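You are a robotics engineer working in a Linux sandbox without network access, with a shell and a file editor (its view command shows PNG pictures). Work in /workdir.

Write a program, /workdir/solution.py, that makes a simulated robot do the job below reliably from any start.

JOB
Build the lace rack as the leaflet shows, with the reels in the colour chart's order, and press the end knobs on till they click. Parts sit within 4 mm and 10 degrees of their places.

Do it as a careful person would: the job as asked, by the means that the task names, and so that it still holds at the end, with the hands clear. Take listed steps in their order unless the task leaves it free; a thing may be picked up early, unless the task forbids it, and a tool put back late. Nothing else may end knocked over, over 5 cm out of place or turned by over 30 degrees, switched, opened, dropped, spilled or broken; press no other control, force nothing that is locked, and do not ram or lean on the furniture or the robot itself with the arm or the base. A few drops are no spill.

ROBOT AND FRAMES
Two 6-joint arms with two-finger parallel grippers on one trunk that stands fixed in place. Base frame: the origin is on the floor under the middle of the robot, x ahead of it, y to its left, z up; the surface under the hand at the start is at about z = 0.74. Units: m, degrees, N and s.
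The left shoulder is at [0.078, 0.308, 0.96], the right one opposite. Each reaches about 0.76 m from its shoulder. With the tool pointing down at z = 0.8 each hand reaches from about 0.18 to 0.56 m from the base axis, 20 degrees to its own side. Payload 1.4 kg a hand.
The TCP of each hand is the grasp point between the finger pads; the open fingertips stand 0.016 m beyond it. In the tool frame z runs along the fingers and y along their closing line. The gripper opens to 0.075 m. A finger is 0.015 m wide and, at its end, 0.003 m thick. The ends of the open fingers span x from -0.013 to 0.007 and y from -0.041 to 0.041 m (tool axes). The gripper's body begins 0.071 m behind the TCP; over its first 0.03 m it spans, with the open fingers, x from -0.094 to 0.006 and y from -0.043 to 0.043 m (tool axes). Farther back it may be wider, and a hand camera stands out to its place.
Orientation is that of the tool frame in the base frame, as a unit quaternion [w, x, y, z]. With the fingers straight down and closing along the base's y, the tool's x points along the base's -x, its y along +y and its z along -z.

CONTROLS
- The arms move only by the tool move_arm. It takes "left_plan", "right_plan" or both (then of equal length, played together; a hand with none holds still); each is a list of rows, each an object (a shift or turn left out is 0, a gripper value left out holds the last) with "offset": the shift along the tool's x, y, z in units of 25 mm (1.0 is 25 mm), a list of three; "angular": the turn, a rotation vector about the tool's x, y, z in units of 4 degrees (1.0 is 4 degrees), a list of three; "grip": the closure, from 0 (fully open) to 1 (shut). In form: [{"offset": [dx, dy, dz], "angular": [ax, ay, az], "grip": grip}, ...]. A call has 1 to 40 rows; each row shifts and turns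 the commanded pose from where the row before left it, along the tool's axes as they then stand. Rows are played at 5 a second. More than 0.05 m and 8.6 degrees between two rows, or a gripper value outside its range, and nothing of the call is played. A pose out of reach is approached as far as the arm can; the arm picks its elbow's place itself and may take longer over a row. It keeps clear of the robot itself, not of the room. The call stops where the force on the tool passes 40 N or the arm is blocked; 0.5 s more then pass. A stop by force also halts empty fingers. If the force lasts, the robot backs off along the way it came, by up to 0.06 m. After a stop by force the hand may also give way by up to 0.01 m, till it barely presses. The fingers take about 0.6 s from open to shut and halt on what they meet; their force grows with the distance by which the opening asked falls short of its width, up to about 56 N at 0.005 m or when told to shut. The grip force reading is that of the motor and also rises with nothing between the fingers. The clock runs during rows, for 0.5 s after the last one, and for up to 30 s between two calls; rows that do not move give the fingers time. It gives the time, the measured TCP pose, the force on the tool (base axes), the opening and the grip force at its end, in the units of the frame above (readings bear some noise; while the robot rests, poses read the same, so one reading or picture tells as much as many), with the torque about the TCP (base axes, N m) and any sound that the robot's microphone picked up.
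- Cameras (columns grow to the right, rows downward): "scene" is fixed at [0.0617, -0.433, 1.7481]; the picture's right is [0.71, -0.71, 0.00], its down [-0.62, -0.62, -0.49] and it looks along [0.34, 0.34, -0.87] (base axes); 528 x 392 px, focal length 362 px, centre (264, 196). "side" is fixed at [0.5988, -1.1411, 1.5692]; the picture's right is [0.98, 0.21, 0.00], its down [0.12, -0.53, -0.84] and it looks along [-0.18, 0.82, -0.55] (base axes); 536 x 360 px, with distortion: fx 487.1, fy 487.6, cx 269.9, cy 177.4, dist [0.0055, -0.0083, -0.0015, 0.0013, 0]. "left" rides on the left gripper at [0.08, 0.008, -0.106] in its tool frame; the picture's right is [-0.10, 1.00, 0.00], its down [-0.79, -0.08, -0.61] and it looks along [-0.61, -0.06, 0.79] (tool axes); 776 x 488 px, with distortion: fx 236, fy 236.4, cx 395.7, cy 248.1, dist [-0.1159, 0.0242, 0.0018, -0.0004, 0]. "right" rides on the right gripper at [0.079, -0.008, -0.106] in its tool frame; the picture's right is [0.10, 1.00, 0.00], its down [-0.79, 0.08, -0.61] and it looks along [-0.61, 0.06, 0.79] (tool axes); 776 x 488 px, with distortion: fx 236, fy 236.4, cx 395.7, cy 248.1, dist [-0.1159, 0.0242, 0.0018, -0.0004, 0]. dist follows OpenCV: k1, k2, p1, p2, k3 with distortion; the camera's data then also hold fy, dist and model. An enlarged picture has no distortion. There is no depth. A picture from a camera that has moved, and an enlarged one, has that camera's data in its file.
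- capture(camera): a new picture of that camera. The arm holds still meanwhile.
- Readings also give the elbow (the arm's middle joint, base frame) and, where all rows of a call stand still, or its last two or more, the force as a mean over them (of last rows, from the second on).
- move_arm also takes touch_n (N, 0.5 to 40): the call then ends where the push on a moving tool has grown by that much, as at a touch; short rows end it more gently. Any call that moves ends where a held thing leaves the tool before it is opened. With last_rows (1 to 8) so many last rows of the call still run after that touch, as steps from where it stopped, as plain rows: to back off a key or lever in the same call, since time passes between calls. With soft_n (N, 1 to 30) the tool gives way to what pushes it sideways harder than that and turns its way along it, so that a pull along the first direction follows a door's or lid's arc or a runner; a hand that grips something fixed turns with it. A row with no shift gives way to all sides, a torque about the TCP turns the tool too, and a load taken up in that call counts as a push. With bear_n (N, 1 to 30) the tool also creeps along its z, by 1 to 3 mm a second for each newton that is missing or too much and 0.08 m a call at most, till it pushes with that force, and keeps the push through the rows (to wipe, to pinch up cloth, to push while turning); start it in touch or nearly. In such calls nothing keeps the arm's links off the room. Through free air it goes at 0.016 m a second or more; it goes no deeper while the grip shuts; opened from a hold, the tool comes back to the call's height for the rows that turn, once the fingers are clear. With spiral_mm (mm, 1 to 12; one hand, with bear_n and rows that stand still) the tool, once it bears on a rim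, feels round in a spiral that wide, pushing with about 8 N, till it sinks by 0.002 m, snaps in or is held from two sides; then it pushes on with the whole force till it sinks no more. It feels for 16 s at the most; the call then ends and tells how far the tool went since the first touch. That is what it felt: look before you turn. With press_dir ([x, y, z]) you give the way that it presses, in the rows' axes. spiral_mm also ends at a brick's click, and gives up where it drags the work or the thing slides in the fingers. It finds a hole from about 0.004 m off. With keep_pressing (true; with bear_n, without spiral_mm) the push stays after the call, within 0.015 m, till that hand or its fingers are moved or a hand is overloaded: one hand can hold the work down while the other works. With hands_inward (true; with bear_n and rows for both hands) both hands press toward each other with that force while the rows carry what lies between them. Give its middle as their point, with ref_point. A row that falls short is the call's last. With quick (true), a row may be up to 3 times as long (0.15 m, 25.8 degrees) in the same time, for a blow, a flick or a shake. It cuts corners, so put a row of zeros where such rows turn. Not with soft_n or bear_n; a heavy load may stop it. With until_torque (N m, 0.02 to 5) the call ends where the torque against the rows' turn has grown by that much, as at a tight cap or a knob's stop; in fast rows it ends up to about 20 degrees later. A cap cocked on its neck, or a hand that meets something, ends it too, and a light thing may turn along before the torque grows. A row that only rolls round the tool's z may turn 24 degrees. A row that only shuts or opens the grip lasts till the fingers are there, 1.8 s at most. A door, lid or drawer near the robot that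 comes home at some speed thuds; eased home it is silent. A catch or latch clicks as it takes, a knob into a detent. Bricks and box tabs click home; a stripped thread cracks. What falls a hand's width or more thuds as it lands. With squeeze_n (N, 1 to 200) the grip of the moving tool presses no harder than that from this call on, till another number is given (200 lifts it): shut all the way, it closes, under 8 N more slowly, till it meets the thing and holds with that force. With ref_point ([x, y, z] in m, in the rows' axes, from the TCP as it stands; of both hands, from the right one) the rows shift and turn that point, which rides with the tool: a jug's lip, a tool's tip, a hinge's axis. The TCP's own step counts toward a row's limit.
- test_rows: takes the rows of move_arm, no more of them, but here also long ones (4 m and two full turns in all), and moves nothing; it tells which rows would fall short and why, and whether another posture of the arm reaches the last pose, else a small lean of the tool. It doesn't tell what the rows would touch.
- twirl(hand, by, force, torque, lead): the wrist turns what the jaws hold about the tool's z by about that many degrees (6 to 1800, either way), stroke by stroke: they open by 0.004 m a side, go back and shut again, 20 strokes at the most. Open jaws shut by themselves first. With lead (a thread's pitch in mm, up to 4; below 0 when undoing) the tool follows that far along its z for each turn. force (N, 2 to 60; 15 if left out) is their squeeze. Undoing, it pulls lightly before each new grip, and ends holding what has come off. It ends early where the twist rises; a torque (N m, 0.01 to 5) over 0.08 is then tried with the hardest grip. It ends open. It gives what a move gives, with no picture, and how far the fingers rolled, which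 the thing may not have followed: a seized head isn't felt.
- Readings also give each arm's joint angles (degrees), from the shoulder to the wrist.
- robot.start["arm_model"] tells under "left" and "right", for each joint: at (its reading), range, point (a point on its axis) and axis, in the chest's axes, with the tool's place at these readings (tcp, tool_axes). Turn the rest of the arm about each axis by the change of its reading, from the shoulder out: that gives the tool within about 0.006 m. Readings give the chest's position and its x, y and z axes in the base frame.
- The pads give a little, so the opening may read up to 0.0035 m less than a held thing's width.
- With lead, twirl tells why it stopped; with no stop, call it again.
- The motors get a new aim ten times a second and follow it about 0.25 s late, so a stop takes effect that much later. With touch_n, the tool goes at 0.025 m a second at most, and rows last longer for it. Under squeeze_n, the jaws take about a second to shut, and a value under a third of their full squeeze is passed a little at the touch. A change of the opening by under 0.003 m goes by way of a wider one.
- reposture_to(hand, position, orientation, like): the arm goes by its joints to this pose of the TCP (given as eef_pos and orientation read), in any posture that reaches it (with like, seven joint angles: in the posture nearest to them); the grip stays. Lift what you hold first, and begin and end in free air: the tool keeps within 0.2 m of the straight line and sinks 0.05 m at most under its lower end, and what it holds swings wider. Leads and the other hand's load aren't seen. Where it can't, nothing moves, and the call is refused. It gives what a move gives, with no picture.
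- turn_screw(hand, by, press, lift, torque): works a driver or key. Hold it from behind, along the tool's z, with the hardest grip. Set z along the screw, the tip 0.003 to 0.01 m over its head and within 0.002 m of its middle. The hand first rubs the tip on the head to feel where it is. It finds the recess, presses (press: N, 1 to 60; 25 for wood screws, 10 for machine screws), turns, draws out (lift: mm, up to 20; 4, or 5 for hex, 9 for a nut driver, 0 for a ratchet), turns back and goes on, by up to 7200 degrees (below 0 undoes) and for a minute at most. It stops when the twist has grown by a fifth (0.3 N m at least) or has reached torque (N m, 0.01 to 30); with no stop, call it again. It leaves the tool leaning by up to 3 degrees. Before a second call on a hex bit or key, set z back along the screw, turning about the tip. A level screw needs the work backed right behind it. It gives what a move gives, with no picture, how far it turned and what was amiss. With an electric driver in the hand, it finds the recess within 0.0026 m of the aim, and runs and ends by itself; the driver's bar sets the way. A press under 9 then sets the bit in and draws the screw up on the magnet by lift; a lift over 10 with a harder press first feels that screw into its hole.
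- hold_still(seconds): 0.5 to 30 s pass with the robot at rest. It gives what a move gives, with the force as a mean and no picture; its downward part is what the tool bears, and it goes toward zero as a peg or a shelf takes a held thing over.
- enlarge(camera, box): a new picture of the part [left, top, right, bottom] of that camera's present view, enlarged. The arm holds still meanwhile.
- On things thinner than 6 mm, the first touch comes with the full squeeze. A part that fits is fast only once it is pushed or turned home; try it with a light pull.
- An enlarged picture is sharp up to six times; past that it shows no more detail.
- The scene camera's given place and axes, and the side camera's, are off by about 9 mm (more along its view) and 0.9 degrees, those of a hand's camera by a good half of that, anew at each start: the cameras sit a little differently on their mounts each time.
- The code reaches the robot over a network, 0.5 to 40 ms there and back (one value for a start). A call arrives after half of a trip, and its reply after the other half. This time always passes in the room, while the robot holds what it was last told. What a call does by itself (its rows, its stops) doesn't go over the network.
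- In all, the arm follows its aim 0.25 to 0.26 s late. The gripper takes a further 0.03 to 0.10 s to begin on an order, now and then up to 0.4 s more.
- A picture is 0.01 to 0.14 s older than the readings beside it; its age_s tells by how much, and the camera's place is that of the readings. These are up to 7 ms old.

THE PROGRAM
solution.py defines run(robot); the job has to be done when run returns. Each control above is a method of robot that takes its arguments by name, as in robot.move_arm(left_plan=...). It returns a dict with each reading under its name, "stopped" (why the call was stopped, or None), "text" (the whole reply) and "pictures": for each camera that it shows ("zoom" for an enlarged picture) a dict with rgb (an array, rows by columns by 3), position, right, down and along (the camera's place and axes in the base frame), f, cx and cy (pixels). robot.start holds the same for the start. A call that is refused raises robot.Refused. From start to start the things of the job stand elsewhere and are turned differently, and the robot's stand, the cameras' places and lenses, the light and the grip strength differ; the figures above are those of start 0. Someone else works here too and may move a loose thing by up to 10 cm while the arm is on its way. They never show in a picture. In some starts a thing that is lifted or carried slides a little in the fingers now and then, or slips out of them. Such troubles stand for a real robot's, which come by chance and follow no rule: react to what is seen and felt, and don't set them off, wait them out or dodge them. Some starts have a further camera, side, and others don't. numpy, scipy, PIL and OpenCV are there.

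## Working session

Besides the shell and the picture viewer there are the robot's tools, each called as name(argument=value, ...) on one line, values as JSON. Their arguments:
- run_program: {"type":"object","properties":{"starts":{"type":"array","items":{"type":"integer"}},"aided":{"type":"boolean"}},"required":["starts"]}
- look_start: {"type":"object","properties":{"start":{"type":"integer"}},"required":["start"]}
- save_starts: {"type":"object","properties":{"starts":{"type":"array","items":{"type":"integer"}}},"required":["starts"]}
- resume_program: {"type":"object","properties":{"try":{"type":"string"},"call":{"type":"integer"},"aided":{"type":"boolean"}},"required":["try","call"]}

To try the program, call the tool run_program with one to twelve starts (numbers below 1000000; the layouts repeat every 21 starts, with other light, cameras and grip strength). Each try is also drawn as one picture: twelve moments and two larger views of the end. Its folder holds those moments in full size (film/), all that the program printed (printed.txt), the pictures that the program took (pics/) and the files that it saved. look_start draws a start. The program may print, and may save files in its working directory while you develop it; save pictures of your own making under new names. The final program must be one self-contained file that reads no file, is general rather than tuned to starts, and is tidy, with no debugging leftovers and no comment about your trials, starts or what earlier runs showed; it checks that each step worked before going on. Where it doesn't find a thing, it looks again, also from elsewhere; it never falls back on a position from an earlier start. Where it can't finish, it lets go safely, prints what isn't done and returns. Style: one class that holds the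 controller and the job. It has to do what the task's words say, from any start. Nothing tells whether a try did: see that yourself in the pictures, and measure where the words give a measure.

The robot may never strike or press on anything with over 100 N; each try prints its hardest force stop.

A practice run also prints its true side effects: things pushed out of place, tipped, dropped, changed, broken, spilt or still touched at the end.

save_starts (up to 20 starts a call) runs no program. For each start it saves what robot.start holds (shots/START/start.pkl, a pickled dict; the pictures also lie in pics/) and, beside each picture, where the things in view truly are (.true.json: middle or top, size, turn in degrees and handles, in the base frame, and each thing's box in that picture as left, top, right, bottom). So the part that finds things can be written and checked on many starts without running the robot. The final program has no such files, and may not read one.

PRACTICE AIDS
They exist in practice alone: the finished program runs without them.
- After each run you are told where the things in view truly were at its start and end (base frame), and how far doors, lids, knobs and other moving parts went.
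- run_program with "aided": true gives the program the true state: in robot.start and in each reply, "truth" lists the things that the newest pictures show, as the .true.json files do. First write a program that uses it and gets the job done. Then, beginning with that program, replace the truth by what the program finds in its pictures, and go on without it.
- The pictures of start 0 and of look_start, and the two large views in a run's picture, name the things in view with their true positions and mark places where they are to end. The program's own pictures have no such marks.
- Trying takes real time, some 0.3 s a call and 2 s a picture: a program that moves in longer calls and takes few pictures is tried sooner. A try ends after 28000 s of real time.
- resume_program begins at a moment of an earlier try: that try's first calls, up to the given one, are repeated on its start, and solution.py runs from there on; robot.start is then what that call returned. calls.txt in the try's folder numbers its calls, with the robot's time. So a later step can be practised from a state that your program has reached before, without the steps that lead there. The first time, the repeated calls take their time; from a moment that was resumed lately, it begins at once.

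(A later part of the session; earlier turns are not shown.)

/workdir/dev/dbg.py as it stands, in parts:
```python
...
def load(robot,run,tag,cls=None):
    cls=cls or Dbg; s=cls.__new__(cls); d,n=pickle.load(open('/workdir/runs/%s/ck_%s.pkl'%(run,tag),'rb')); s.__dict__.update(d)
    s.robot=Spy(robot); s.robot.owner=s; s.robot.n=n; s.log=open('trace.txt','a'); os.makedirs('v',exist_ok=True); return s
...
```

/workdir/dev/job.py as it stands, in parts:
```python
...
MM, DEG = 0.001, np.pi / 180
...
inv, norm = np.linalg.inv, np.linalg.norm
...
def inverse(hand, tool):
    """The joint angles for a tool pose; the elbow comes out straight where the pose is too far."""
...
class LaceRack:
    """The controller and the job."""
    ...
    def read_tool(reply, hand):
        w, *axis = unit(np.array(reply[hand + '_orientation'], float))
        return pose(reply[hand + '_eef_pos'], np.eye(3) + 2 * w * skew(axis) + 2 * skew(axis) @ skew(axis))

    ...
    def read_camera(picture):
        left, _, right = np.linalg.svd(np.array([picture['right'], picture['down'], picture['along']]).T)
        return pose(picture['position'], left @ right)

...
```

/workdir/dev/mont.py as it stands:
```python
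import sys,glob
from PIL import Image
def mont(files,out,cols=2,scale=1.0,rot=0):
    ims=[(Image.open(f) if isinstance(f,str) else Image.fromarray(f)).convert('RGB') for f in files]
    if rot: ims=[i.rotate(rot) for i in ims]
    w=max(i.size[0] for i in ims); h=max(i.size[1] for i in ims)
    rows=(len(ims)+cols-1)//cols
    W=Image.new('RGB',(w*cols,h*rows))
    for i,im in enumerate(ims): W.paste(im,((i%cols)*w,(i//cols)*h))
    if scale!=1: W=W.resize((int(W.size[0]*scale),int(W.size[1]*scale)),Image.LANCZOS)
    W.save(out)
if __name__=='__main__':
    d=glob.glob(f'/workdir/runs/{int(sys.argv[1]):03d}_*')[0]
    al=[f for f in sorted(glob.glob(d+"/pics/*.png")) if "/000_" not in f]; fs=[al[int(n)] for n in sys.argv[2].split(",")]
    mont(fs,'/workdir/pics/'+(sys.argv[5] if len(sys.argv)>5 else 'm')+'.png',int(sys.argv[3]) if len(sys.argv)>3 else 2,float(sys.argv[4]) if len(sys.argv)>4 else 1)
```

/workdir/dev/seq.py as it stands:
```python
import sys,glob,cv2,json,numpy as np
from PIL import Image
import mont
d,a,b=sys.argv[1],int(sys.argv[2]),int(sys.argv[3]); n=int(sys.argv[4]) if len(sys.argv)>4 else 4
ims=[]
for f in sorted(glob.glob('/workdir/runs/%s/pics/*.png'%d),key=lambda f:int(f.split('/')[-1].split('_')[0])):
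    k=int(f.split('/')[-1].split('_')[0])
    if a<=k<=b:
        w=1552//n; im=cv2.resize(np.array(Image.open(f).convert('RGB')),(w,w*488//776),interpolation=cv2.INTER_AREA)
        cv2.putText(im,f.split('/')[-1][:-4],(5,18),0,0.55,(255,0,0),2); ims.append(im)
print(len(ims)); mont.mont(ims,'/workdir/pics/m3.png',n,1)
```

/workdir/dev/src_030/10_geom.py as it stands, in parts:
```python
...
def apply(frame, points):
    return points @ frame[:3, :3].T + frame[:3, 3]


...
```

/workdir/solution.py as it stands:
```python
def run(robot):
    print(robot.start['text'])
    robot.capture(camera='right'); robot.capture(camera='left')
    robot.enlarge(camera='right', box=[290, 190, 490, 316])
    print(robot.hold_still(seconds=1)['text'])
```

resume_program(try="030_start248", call=657)

```text
start 248: the program ran to its end; ended at 921 s after 4 calls; force stops 0; side effects: lr rod2 is still touched; picture: runs/032_start248/film.png
truly, at the start (base frame, m): rack base middle [0.308, 0.006, 0.757], turned 174.0 degrees; stepped upright middle [0.402, 0.48, 0.824], turned -109.0 degrees; brass rod middle [0.41, 0.267, 0.764], turned -15.0 degrees; lace reel middle [0.474, -0.3, 0.776], turned 90.0 degrees; lace reel middle [0.466, -0.41, 0.776], turned 90.0 degrees; lace reel middle [0.294, -0.287, 0.776], turned 92.0 degrees; lace reel middle [0.286, -0.396, 0.776], turned 90.0 degrees; brass rod middle [0.464, 0.253, 0.764], turned 165.0 degrees; lace reel middle [0.29, -0.342, 0.776], turned 90.0 degrees; lace reel middle [0.388, -0.239, 0.776], turned 90.0 degrees; lace reel middle [0.38, -0.348, 0.776], turned 90.0 degrees; lace reel middle [0.376, -0.403, 0.776], turned 90.0 degrees; brass rod middle [0.516, 0.24, 0.764], turned -15.0 degrees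; lace reel middle [0.299, -0.232, 0.776], turned 90.0 degrees; lace reel middle [0.47, -0.355, 0.776], turned 90.0 degrees; lace reel middle [0.384, -0.294, 0.776], turned 90.0 degrees
truly, at the end (base frame, m): rack base middle [0.398, 0.011, 0.757], turned -111.0 degrees; stepped upright middle [0.414, 0.053, 0.836], turned -111.0 degrees; brass rod middle [0.332, 0.05, 0.818], turned -5.0 degrees; lace reel middle [0.334, 0.058, 0.817], turned 67.0 degrees; lace reel middle [0.328, 0.041, 0.816], turned 28.0 degrees; lace reel middle [0.321, 0.024, 0.814], turned 6.0 degrees; lace reel middle [0.315, 0.007, 0.813], turned -13.0 degrees; brass rod middle [0.402, 0.021, 0.853], turned -4.0 degrees; lace reel middle [0.405, 0.029, 0.852], turned -14.0 degrees; lace reel middle [0.398, 0.012, 0.851], turned -14.0 degrees; lace reel middle [0.392, -0.005, 0.849], turned -14.0 degrees; lace reel middle [0.386, -0.021, 0.848], turned 68.0 degrees; brass rod middle [0.472, -0.006, 0.888], turned -3.0 degrees; lace reel middle [0.474, 0.001, 0.887], turned -18.0 degrees; lace reel middle [0.468, -0.016, 0.886], turned -13.0 degrees; lace reel middle [0.462, -0.033, 0.884], turned -13.0 degrees
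t: 919.5
left_eef_pos: [0.4973, 0.0576, 0.8969]
left_orientation: [-0.277, -0.458, 0.765, -0.357]
left_force: [2.8, -1.2, -0.2]
left_wrist_torque: [-0.13, -0.01, 0.01]
left_grip_width: 0.0188
left_grip_force: 51.0
left_joint angles: [10.5, 54.2, 0.0, 67.7, 53.3, 36.4, 74.6]
left_elbow: [0.2892, 0.259, 1.1161]
right_eef_pos: [0.4313, -0.1108, 0.8966]
right_orientation: [0.419, -0.482, 0.712, 0.291]
right_force: [5.3, 1.9, -1.8]
right_wrist_torque: [0.02, -0.05, -0.09]
right_grip_width: 0.0416
right_grip_force: 0.0
right_joint angles: [12.5, 13.0, 0.0, 127.3, -5.7, 42.9, -35.2]
right_elbow: [0.141, -0.2846, 1.2177]
right joints allow a turn about the tool's z of: [160.0, -80.0]
chest position: [-0.0001, 0.0, 0.9602]
chest axes: [[1.0, 0.0, 0.0], [0.0, 1.0, 0.0], [0.0, 0.0, 1.0]]
t: 921.1
left_eef_pos: [0.4972, 0.0576, 0.8969]
left_orientation: [-0.277, -0.458, 0.766, -0.357]
left_force: [2.9, -1.2, -0.1]
left_mean force: [2.84, -1.05, 0.09]
left_wrist_torque: [-0.16, 0.0, 0.0]
left_grip_width: 0.0188
left_grip_force: 51.2
left_joint angles: [10.5, 54.2, 0.0, 67.7, 53.3, 36.4, 74.6]
left_elbow: [0.2892, 0.259, 1.1161]
right_eef_pos: [0.4313, -0.1108, 0.8966]
right_orientation: [0.419, -0.482, 0.712, 0.292]
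right_force: [3.5, 1.9, -1.2]
right_mean force: [3.79, 1.74, -0.95]
right_wrist_torque: [0.0, -0.01, -0.05]
right_grip_width: 0.0416
right_grip_force: 0.2
right_joint angles: [12.5, 13.0, 0.0, 127.3, -5.7, 43.0, -35.2]
right_elbow: [0.141, -0.2846, 1.2177]
chest position: [-0.0001, 0.0, 0.9602]
chest axes: [[1.0, 0.0, 0.0], [0.0, 1.0, 0.0], [0.0, 0.0, 1.0]]
```

```bash
cd /workdir; cp dev/solution_030_final.py solution.py; ls runs/031_start248/pics runs/032_start248/pics; cd dev; python3 - <<'EOF'
import glob,numpy as np,cv2,mont
from PIL import Image
ims=[]
for r in('031','032'):
    for f in sorted(glob.glob('/workdir/runs/%s_start248/pics/*.png'%r))[-3:]:
        im=cv2.resize(np.array(Image.open(f).convert('RGB')),(517,325),interpolation=cv2.INTER_AREA); cv2.putText(im,r+' '+f.split('/')[-1],(5,22),0,0.7,(255,0,0),2); ims.append(im)
mont.mont(ims,'/workdir/pics/m3.png',3,1)
EOF
```

```text
runs/031_start248/pics:
706_right.json
706_right.png
707_left.json
707_left.png
708_zoom.json
708_zoom.png

runs/032_start248/pics:
710_right.json
710_right.png
711_left.json
711_left.png
712_zoom.json
712_zoom.png
```

View /workdir/pics/m3.png

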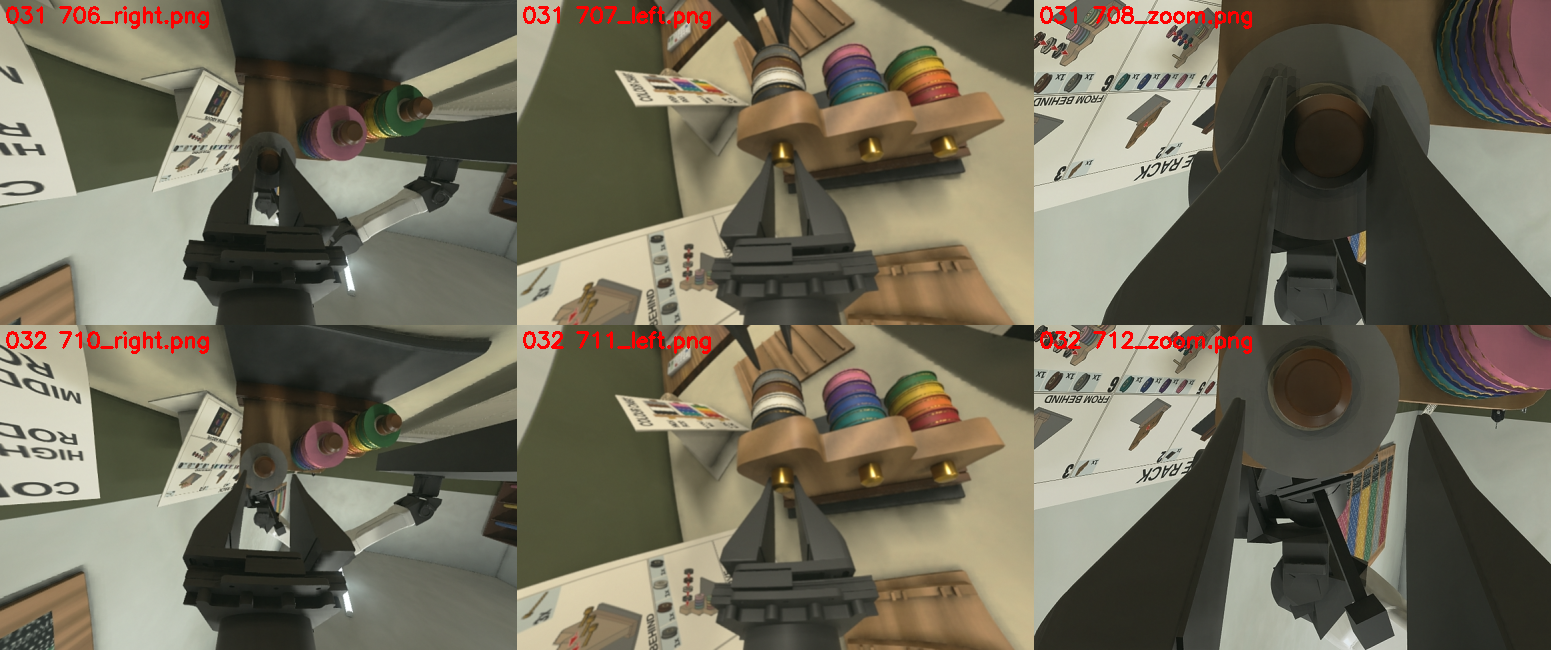

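```bash
cd /workdir/dev; cat > /workdir/solution.py <<'EOF'
def run(robot):
    print(robot.start['text'][-200:])
    robot.capture(camera='right'); robot.capture(camera='left')
EOF
sed -n '545,592p;645,712p' ../runs/030_start252/calls.txt | tr '\n' ';'; echo; ls ../runs/030_start252/pics | grep png | sort -n | awk -F_ '$1>575 && $1<770' | tr '\n' ' '; PYTHONPATH=.:$PYTHONPATH python3 seq.py 030_start252 590 640
```

```text
545 775.3 s move_arm;546 775.3 s enlarge;547 776.8 s move_arm;548 776.8 s enlarge;549 778.4 s move_arm;550 779.3 s move_arm;551 781.1 s move_arm;552 781.1 s enlarge;553 799.9 s move_arm;554 800.9 s move_arm;555 800.9 s enlarge;556 803.4 s move_arm;557 812.5 s move_arm;558 814.6 s move_arm;559 815.4 s move_arm;560 815.4 s enlarge;561 817.4 s move_arm;562 818.4 s move_arm;563 819.3 s move_arm;564 820.8 s move_arm;565 820.8 s enlarge;566 825.2 s move_arm;567 827.8 s move_arm;568 832.1 s move_arm;569 832.1 s enlarge;570 833.5 s move_arm;571 833.5 s enlarge;572 835.0 s move_arm;573 836.0 s move_arm;574 837.7 s move_arm;575 837.8 s enlarge;576 855.9 s move_arm;577 856.7 s reposture_to;578 856.7 s enlarge;579 857.9 s move_arm;580 858.6 s reposture_to;581 867.2 s move_arm;582 867.2 s enlarge;583 869.6 s move_arm;584 870.5 s move_arm;585 871.9 s move_arm;586 873.4 s move_arm;587 873.4 s enlarge;588 877.9 s move_arm;589 879.4 s move_arm;590 883.7 s move_arm;591 883.7 s enlarge;592 885.2 s move_arm;645 986.2 s move_arm;646 988.3 s move_arm;647 992.3 s move_arm;648 992.3 s enlarge;649 993.9 s move_arm;650 993.9 s enlarge;651 995.5 s move_arm;652 997.0 s move_arm;653 998.7 s move_arm;654 998.7 s enlarge;655 1021.0 s move_arm;656 1021.7 s move_arm;657 1022.5 s reposture_to;658 1022.5 s enlarge;659 1023.7 s move_arm;660 1024.5 s reposture_to;661 1033.6 s move_arm;662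 1033.6 s enlarge;663 1035.8 s move_arm;664 1036.8 s move_arm;665 1038.3 s move_arm;666 1039.8 s move_arm;667 1039.8 s enlarge;668 1044.1 s move_arm;669 1047.2 s move_arm;670 1051.3 s move_arm;671 1051.3 s enlarge;672 1052.8 s move_arm;673 1052.8 s enlarge;674 1054.4 s move_arm;675 1055.4 s move_arm;676 1057.1 s move_arm;677 1057.1 s enlarge;678 1078.8 s move_arm;679 1080.2 s move_arm;680 1080.2 s enlarge;681 1081.5 s move_arm;682 1082.2 s reposture_to;683 1091.3 s move_arm;684 1092.6 s move_arm;685 1092.6 s enlarge;686 1095.0 s move_arm;687 1096.0 s move_arm;688 1096.9 s move_arm;689 1098.4 s move_arm;690 1098.5 s enlarge;691 1102.7 s move_arm;692 1105.4 s move_arm;693 1109.4 s move_arm;694 1109.4 s enlarge;695 1110.9 s move_arm;696 1110.9 s enlarge;697 1112.3 s move_arm;698 1113.3 s move_arm;699 1115.0 s move_arm;700 1115.0 s enlarge;701 1135.2 s move_arm;702 1135.9 s move_arm;703 1136.6 s reposture_to;704 1136.7 s enlarge;705 1137.7 s move_arm;706 1138.4 s reposture_to;707 1147.5 s move_arm;708 1148.6 s move_arm;709 1148.6 s enlarge;710 1151.1 s move_arm;711 1152.0 s move_arm;712 1153.4 s move_arm;
585_zoom.png 587_zoom.png 592_zoom.png 594_zoom.png 599_zoom.png 602_zoom.png 607_zoom.png 612_zoom.png 617_zoom.png 619_zoom.png 623_zoom.png 626_zoom.png 630_zoom.png 636_zoom.png 640_zoom.png 642_zoom.png 647_zoom.png 649_zoom.png 655_zoom.png 659_zoom.png 661_zoom.png 666_zoom.png 671_zoom.png 675_zoom.png 676_zoom.png 677_zoom.png 678_zoom.png 680_zoom.png 692_zoom.png 694_zoom.png 699_zoom.png 701_zoom.png 705_zoom.png 710_zoom.png 714_zoom.png 719_zoom.png 723_zoom.png 725_zoom.png 729_zoom.png 733_zoom.png 738_zoom.png 743_zoom.png 747_zoom.png 749_zoom.png 753_zoom.png 758_zoom.png 763_zoom.png 768_zoom.png 13
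```

View /workdir/pics/m3.png

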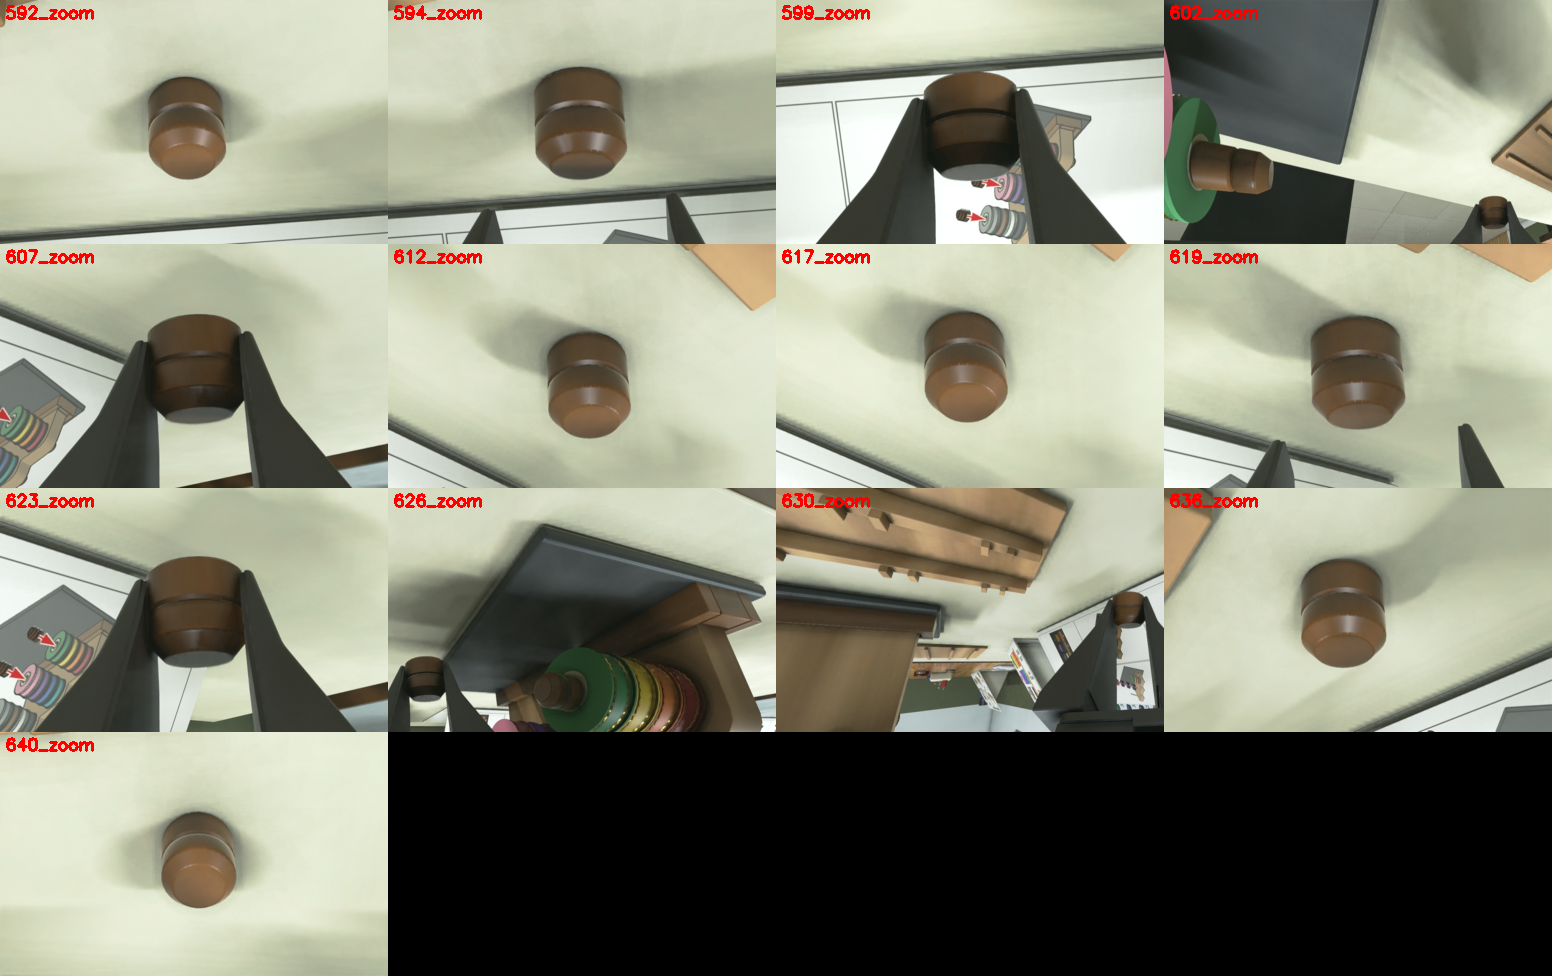

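resume_program(try="030_start248", call=665)

```text
start 248: the program ran to its end; ended at 929 s after 2 calls; force stops 0; side effects: none; picture: runs/033_start248/film.png
truly, at the start (base frame, m): rack base middle [0.308, 0.006, 0.757], turned 174.0 degrees; stepped upright middle [0.402, 0.48, 0.824], turned -109.0 degrees; brass rod middle [0.41, 0.267, 0.764], turned -15.0 degrees; lace reel middle [0.474, -0.3, 0.776], turned 90.0 degrees; lace reel middle [0.466, -0.41, 0.776], turned 90.0 degrees; lace reel middle [0.294, -0.287, 0.776], turned 92.0 degrees; lace reel middle [0.286, -0.396, 0.776], turned 90.0 degrees; brass rod middle [0.464, 0.253, 0.764], turned 165.0 degrees; lace reel middle [0.29, -0.342, 0.776], turned 90.0 degrees; lace reel middle [0.388, -0.239, 0.776], turned 90.0 degrees; lace reel middle [0.38, -0.348, 0.776], turned 90.0 degrees; lace reel middle [0.376, -0.403, 0.776], turned 90.0 degrees; brass rod middle [0.516, 0.24, 0.764], turned -15.0 degrees; lace reel middle [0.299, -0.232, 0.776], turned 90.0 degrees; lace reel middle [0.47, -0.355, 0.776], turned 90.0 degrees; lace reel middle [0.384, -0.294, 0.776], turned 90.0 degrees
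truly, at the end (base frame, m): rack base middle [0.398, 0.011, 0.757], turned -111.0 degrees; stepped upright middle [0.413, 0.052, 0.837], turned -111.0 degrees; brass rod middle [0.332, 0.05, 0.818], turned -3.0 degrees; lace reel middle [0.334, 0.057, 0.817], turned 68.0 degrees; lace reel middle [0.328, 0.04, 0.815], turned 32.0 degrees; lace reel middle [0.321, 0.024, 0.814], turned 8.0 degrees; lace reel middle [0.315, 0.007, 0.812], turned -13.0 degrees; brass rod middle [0.402, 0.021, 0.853], turned -3.0 degrees; lace reel middle [0.405, 0.028, 0.852], turned -13.0 degrees; lace reel middle [0.398, 0.011, 0.85], turned -13.0 degrees; lace reel middle [0.392, -0.006, 0.849], turned -13.0 degrees; lace reel middle [0.385, -0.022, 0.847], turned 68.0 degrees; brass rod middle [0.47, -0.008, 0.888], turned -3.0 degrees; lace reel middle [0.473, 0.0, 0.887], turned -19.0 degrees; lace reel middle [0.466, -0.017, 0.885], turned -13.0 degrees; lace reel middle [0.46, -0.034, 0.884], turned -13.0 degrees
2.05 times; it has an f, cx and cy of its own
```

```bash
cd /workdir; cp dev/solution_030_final.py solution.py; cd dev; python3 - <<'EOF'
import glob,numpy as np,cv2,mont
from PIL import Image
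ims=[]
for f in sorted(glob.glob('/workdir/runs/033_start248/pics/*.png'))[-3:]+['/workdir/runs/030_start248/pics/715_zoom.png','/workdir/runs/030_start248/pics/713_zoom.png']:
    im=np.array(Image.open(f).convert('RGB')); cv2.putText(im,f[14:],(5,22),0,0.7,(255,0,0),2); ims.append(cv2.resize(im,(776,488)))
mont.mont(ims,'/workdir/pics/m3.png',2,1)
EOF
```

```text
(no output)
```

View /workdir/pics/m3.png

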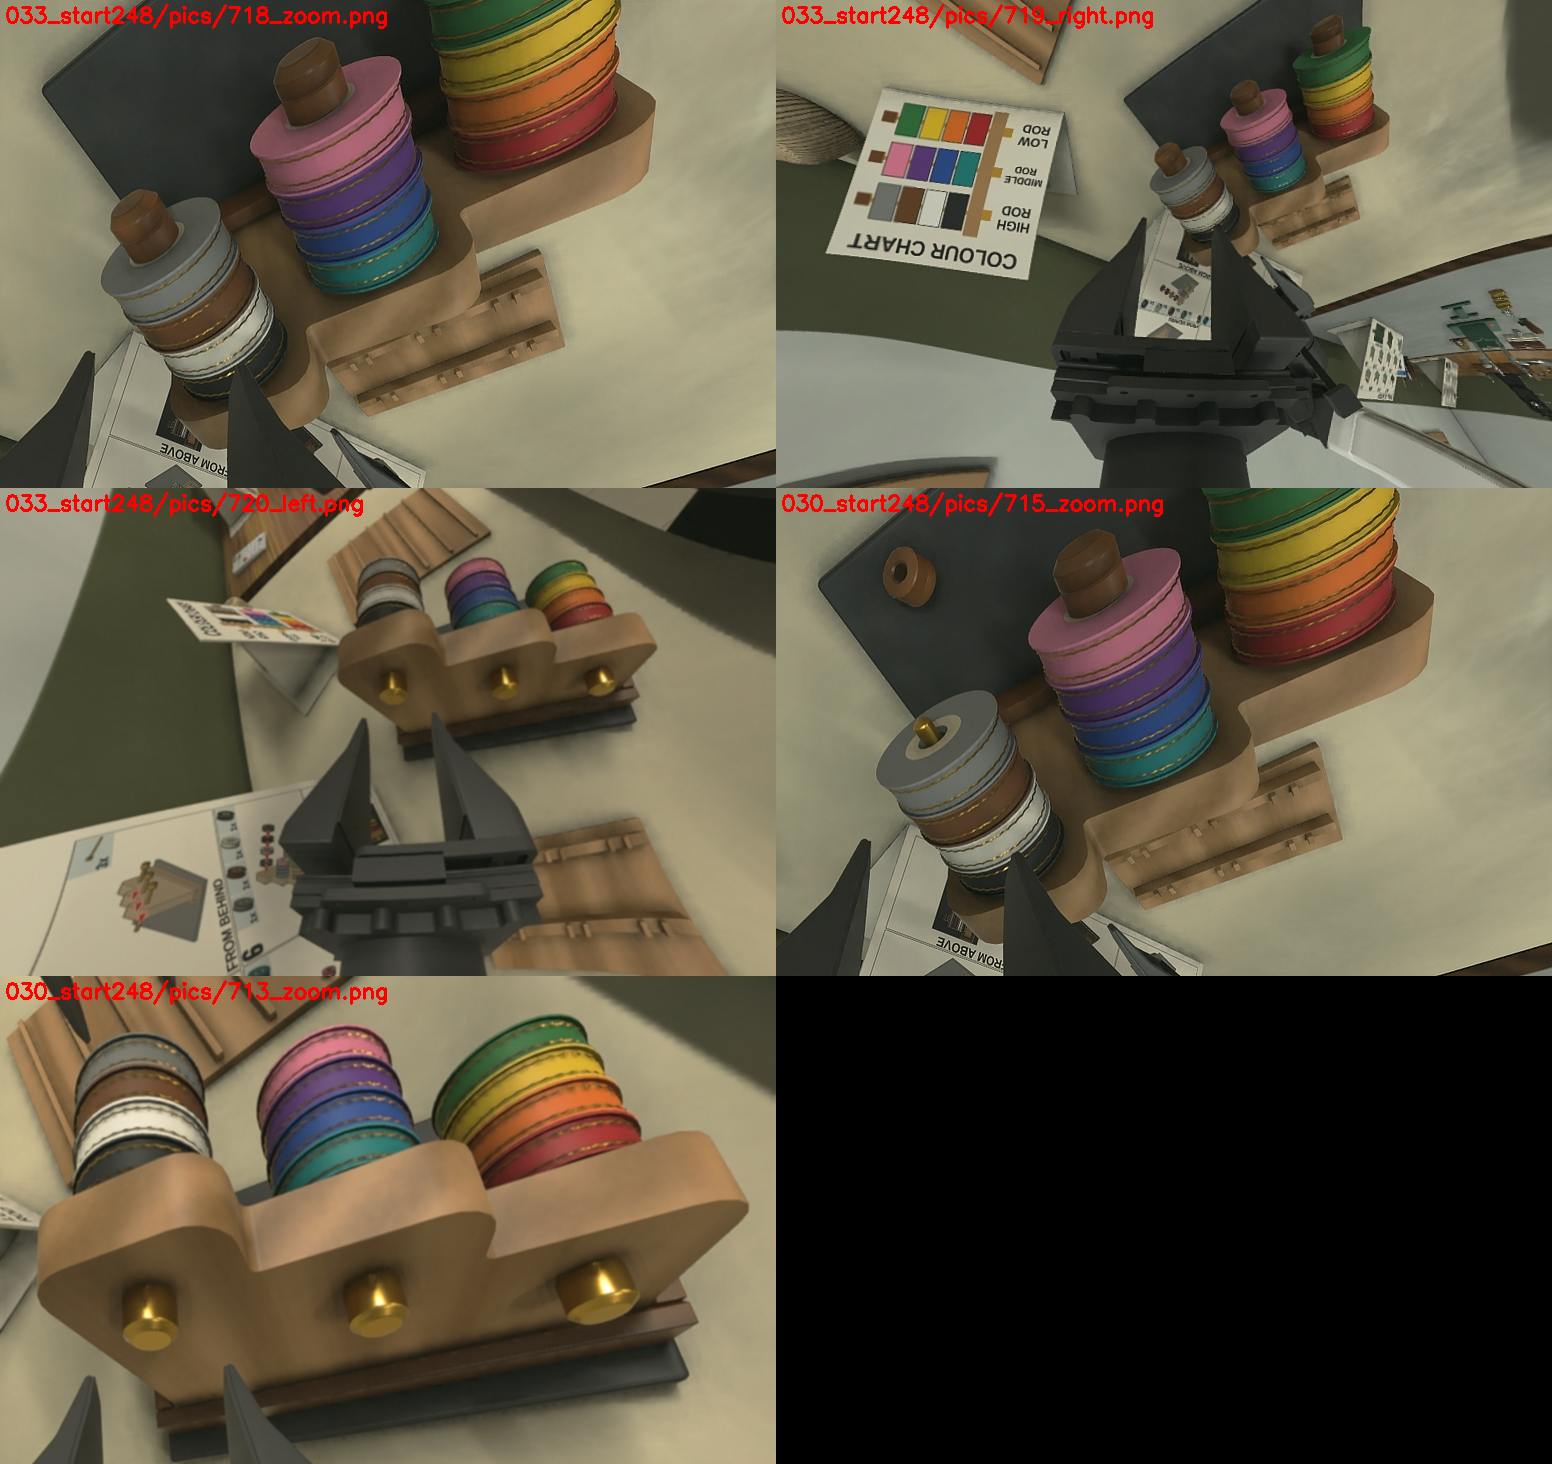

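```bash
cd /workdir; cat > solution.py <<'EOF'
import numpy as np
from scipy.spatial.transform import Rotation as R
def run(robot):
    r=robot.start; ax=np.array([-0.358,-0.934,0]); p0={h:np.array(r[h+'_eef_pos']) for h in('left','right')}
    for i in range(16):
        w,x,y,z=r['right_orientation']; d=R.from_quat([x,y,z,w]).inv().apply(ax*0.006)/0.025
        r=robot.move_arm(right_plan=[{'offset':[float(v)/2 for v in d]}]*2+[{}]*3)
        print(6*(i+1),*['%s moved %.1f F %.1f'%(h,(np.array(r[h+'_eef_pos'])-p0[h])@ax*1000,np.array(r.get(h+'_mean force',r[h+'_force']))@ax) for h in p0],r['right_grip_width'],r['stopped'],[l for l in r['text'].split('\n') if 'heard' in l])
        if (np.array(r['right_eef_pos'])-p0['right'])@ax>0.04 or r['stopped']: break
    robot.capture(camera='right')
EOF
```

```text
(no output)
```

resume_program(try="030_start248", call=654)

```text
start 248: the program ran to its end; ended at 932 s after 12 calls; force stops 0; side effects: lr knob0 is still touched; lr rod2 is still touched; picture: runs/034_start248/film.png
truly, at the start (base frame, m): rack base middle [0.308, 0.006, 0.757], turned 174.0 degrees; stepped upright middle [0.402, 0.48, 0.824], turned -109.0 degrees; brass rod middle [0.41, 0.267, 0.764], turned -15.0 degrees; lace reel middle [0.474, -0.3, 0.776], turned 90.0 degrees; lace reel middle [0.466, -0.41, 0.776], turned 90.0 degrees; lace reel middle [0.294, -0.287, 0.776], turned 92.0 degrees; lace reel middle [0.286, -0.396, 0.776], turned 90.0 degrees; brass rod middle [0.464, 0.253, 0.764], turned 165.0 degrees; lace reel middle [0.29, -0.342, 0.776], turned 90.0 degrees; lace reel middle [0.388, -0.239, 0.776], turned 90.0 degrees; lace reel middle [0.38, -0.348, 0.776], turned 90.0 degrees; lace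 reel middle [0.376, -0.403, 0.776], turned 90.0 degrees; brass rod middle [0.516, 0.24, 0.764], turned -15.0 degrees; lace reel middle [0.299, -0.232, 0.776], turned 90.0 degrees; lace reel middle [0.47, -0.355, 0.776], turned 90.0 degrees; lace reel middle [0.384, -0.294, 0.776], turned 90.0 degrees
truly, at the end (base frame, m): rack base middle [0.398, 0.011, 0.757], turned -111.0 degrees; stepped upright middle [0.413, 0.052, 0.837], turned -111.0 degrees; brass rod middle [0.331, 0.05, 0.818], turned -3.0 degrees; lace reel middle [0.334, 0.057, 0.817], turned 68.0 degrees; lace reel middle [0.327, 0.04, 0.815], turned 35.0 degrees; lace reel middle [0.321, 0.023, 0.814], turned 8.0 degrees; lace reel middle [0.315, 0.007, 0.812], turned -13.0 degrees; brass rod middle [0.402, 0.021, 0.853], turned -3.0 degrees; lace reel middle [0.405, 0.028, 0.852], turned -13.0 degrees; lace reel middle [0.398, 0.011, 0.85], turned -13.0 degrees; lace reel middle [0.392, -0.006, 0.849], turned -13.0 degrees; lace reel middle [0.385, -0.022, 0.847], turned 67.0 degrees; brass rod middle [0.47, -0.008, 0.889], turned -11.0 degrees; lace reel middle [0.473, -0.001, 0.888], turned -20.0 degrees; lace reel middle [0.466, -0.018, 0.887], turned -17.0 degrees; lace reel middle [0.46, -0.035, 0.886], turned -17.0 degrees
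6 left moved 0.0 F -2.4 right moved 0.3 F 3.4 0.0216 None []
12 left moved 0.4 F -2.1 right moved 0.9 F 0.2 0.0216 None []
18 left moved 2.3 F -1.6 right moved 4.2 F -3.4 0.0216 None []
24 left moved 2.4 F -1.7 right moved 5.2 F -6.4 0.0216 None []
30 left moved 2.7 F -1.8 right moved 9.4 F -5.0 0.0216 None ['heard: pop']
36 left moved 2.7 F -2.0 right moved 15.9 F -2.6 0.0216 None []
42 left moved 2.7 F -1.7 right moved 18.8 F -3.3 0.0216 None []
48 left moved 2.7 F -2.3 right moved 23.0 F -3.2 0.0216 None []
54 left moved 2.5 F -1.7 right moved 29.3 F -2.8 0.0216 None []
60 left moved 2.5 F -1.9 right moved 35.9 F -2.9 0.0216 None []
66 left moved 2.5 F -2.1 right moved 41.4 F -3.5 0.0216 None []
```

```bash
cd /workdir; cp dev/solution_030_final.py solution.py; cd runs; grep -l "pop" 0*/trace.txt; echo; grep -hE "TROUBLE|falls short|blocked" 02[3-5]_*/trace.txt | sed -E 's/^ *[0-9]+ +[0-9]+ //' | cut -c1-150 | sort | uniq -c | sort -rn | head -20; echo; for d in 02[2-5]_*; do s=${d#*start}; echo -n "$d L$((s%21)) short=$(grep -c 'out of reach' $d/trace.txt) ; "; done; echo; grep -n -A28 "def move_knob" ../dev/src/50_job.py
```

```text
     21 TROUBLE the left hand cannot get at the low rod
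     11 TROUBLE something holds the left hand back
      7 TROUBLE the black is not where it was
      5 TROUBLE the left hand cannot get at the second knob
      3 TROUBLE the second knob is not where it was
      3 TROUBLE the right hand cannot get at the second knob
      2 TROUBLE the third knob is not where it was
      2 TROUBLE the low rod lies otherwise than it seemed
      1 TROUBLE the blue has slipped from the fingers
      1 TROUBLE the black is nowhere to be seen
      1 TROUBLE the arm stopped: stopped in row 4 (left hand): the arm was blocked; the commanded pose is now the measured one
      1 TROUBLE the arm stopped: stopped in row 1 (left hand): the force on the tool passed its limit at 40 N (the readings are from after the stop); the comm
      1   >> ['head pan, tilt: [13.4, 63.4]', 'stops so far: 1', 'stopped in row 4 (left hand): the arm was blocked; the commanded pose is now the measured on

022_start126 L0 short=0 ; 022_start127 L1 short=0 ; 022_start128 L2 short=0 ; 022_start130 L4 short=0 ; 022_start131 L5 short=0 ; 022_start132 L6 short=0 ; 022_start133 L7 short=0 ; 022_start134 L8 short=0 ; 022_start135 L9 short=0 ; 022_start136 L10 short=0 ; 022_start137 L11 short=0 ; 022_start138 L12 short=0 ; 023_start139 L13 short=0 ; 023_start140 L14 short=0 ; 023_start141 L15 short=0 ; 023_start142 L16 short=0 ; 023_start143 L17 short=0 ; 023_start144 L18 short=0 ; 023_start145 L19 short=0 ; 023_start149 L2 short=0 ; 023_start155 L8 short=0 ; 023_start156 L9 short=0 ; 023_start157 L10 short=0 ; 023_start158 L11 short=0 ; 024_start168 L0 short=0 ; 024_start169 L1 short=0 ; 024_start170 L2 short=0 ; 024_start171 L3 short=0 ; 024_start174 L6 short=0 ; 024_start177 L9 short=0 ; 024_start179 L11 short=0 ; 024_start180 L12 short=0 ; 024_start181 L13 short=2 ; 024_start182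 L14 short=0 ; 024_start185 L17 short=0 ; 024_start187 L19 short=0 ; 025_start191 L2 short=0 ; 025_start193 L4 short=1 ; 025_start194 L5 short=1 ; 025_start196 L7 short=0 ; 025_start197 L8 short=0 ; 025_start198 L9 short=0 ; 025_start199 L10 short=0 ; 025_start200 L11 short=0 ; 025_start204 L15 short=0 ; 025_start205 L16 short=0 ; 025_start206 L17 short=0 ; 025_start207 L18 short=0 ; 
217:    def move_knob(self, name, wish, way=None):
218-        """Stands a knob near a wished place: clear of the base's way, or else where it can be taken for pressing."""
219-        hand = max(SIDE, key=lambda hand: self.best_hold(hand, name, holds(name))[0])
220-        self.park(OTHER[hand])
221-        self.pick(hand, name)
222-        places = lattice(np.arange(max(self.edge / MM + 25, 260), 540, 15), np.arange(-300, 560, 15), [TABLE / MM])
223-        best = 0, None
224-        if way is not None:
225-            places = places[[room_round_base(way, place[None]).min() > 40 * MM for place in places]]
226-        with self.foreseeing(way):
227-            places = places[distance(places + 3 * MM * Z, self.solids([name])) > 30 * MM]
228-            for place in places[np.argsort(norm(places[:, :2] - wish, axis=1))[:60]]:
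229-                frame = pose(place) @ rests(name)[0]
230-                ease = self.turn_for(hand, None, [frame, pose(45 * MM * Z) @ frame])[1]
231-                if way is None and ease > best[0]:
232-                    ease = min(ease, self.best_hold('right', name, PRESSING_HOLDS, frame)[0])
233-                best = max(best, (ease, frame), key=lambda each: each[0])
234-                if ease > 0.9:
235-                    break
236-        if best[1] is None:
237-            raise Trouble('there is no room for the %s' % name)
238-        self.note('knob to', best[1][:2, 3] / MM, best[0])
239-        self.set_down(hand, best[1])
240-        self.park(hand)
241-
242-    def is_in_the_way(self, knob, way):
243-        """Whether the base would hit a knob, or else the finished rack would keep the hands from it."""
244-        def ease():
245-            return max(self.best_hold(hand, knob, holds(knob))[0] for hand in SIDE)
```

```bash
cd /workdir/dev; python3 - <<'EOF'
import json,numpy as np
from job import *
np.set_printoptions(suppress=True,precision=3)
import pickle
st=pickle.load(open('/workdir/shots/0/start.pkl','rb'))
for h in ('left',):
    mount=inv(LaceRack.read_tool(st,h))@LaceRack.read_camera(st['pictures'][h])
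    for n in (585,587,592,594,599,602,607,612,619,623,626,630,636,699,701,705,710,714,719,729,733,738,743,753,758,763,768):
        try: j=json.load(open('/workdir/runs/030_start252/pics/%d_zoom.json'%n))
        except Exception as e: print(n,'none'); continue
        T=LaceRack.read_camera(j)@inv(mount); print(n,T[:3,3],'z',T[:3,2],'J',np.round(inverse(h,T)/DEG))
EOF
PYTHONPATH=.:$PYTHONPATH python3 seq.py 030_start252 699 775
```

```text
585 [0.32  0.157 0.851] z [-0.091 -0.832 -0.547] J [  4.  30. 130.  35.  55. -81.]
587 [0.309 0.    0.904] z [ 0.227  0.137 -0.964] J [-50.  25.  89.  63. -15. -89.]
592 [0.615 0.376 0.828] z [ 0.582 -0.007 -0.813] J [ 9. 49. 75. 21.  5. 10.]
594 [0.62  0.373 0.789] z [ 0.597 -0.009 -0.802] J [ 8. 53. 77. 14.  5. 10.]
599 [0.616 0.376 0.804] z [ 0.592  0.001 -0.806] J [ 8. 51. 77. 16.  5. 10.]
602 [ 0.374 -0.136  0.844] z [-0.222 -0.484 -0.846] J [-50.  53.  60.  52.  29.  81.]
607 [0.616 0.363 0.795] z [ 0.29   0.486 -0.824] J [  1.  63.  52.  44. -29. -50.]
612 [0.617 0.369 0.811] z [ 0.297  0.489 -0.82 ] J [  2.  62.  52.  45. -29. -50.]
619 [0.618 0.369 0.785] z [ 0.386  0.435 -0.814] J [  3.  59.  63.  31. -25. -39.]
623 [0.619 0.366 0.799] z [ 0.382  0.426 -0.82 ] J [  2.  59.  61.  34. -24. -39.]
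626 [ 0.314 -0.105  0.82 ] z [ 0.533  0.148 -0.833] J [-64.  48.  75.  51. -33. -82.]
630 [0.621 0.383 0.811] z [ 0.458 -0.368 -0.809] J [13. 60. 57. 40. 28. 51.]
636 [0.613 0.377 0.808] z [ 0.431 -0.369 -0.824] J [13. 59. 58. 41. 27. 50.]
699 [0.553 0.574 0.828] z [ 0.179  0.55  -0.816] J [ 25.  57.  57.  40. -25. -41.]
701 [0.553 0.574 0.786] z [ 0.176  0.558 -0.811] J [ 24.  60.  62.  33. -26. -41.]
705 [0.554 0.57  0.802] z [ 0.175  0.546 -0.819] J [ 24.  59.  60.  36. -25. -42.]
710 [ 0.311 -0.105  0.822] z [ 0.542  0.146 -0.827] J [-65.  47.  76.  50. -34. -83.]
714 [0.547 0.581 0.807] z [ 0.537  0.226 -0.813] J [31. 51. 75. 18.  5.  8.]
719 [0.545 0.578 0.807] z [ 0.521  0.231 -0.822] J [30. 51. 75. 19.  4.  7.]
729 [0.546 0.588 0.804] z [ 0.569 -0.149 -0.808] J [35. 59. 60. 36. 27. 48.]
733 [ 0.31  -0.092  0.803] z [ 0.545 -0.208 -0.812] J [-63.  36. 103.  13. -23. -36.]
738 [0.547 0.589 0.81 ] z [ 0.573 -0.14  -0.807] J [35. 58. 60. 36. 26. 48.]
743 [0.546 0.586 0.807] z [ 0.563 -0.142 -0.814] J [35. 58. 61. 36. 26. 48.]
753 [0.55  0.579 0.804] z [ 0.18   0.562 -0.808] J [ 25.  58.  61.  34. -26. -41.]
758 [ 0.313 -0.102  0.823] z [ 0.547  0.148 -0.824] J [-65.  46.  77.  50. -34. -83.]
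763 [0.55  0.586 0.81 ] z [ 0.579  0.139 -0.803] J [32. 52. 73. 20. 11. 17.]
768 [0.541 0.583 0.806] z [ 0.551  0.138 -0.823] J [32. 52. 74. 21. 10. 17.]
20
```

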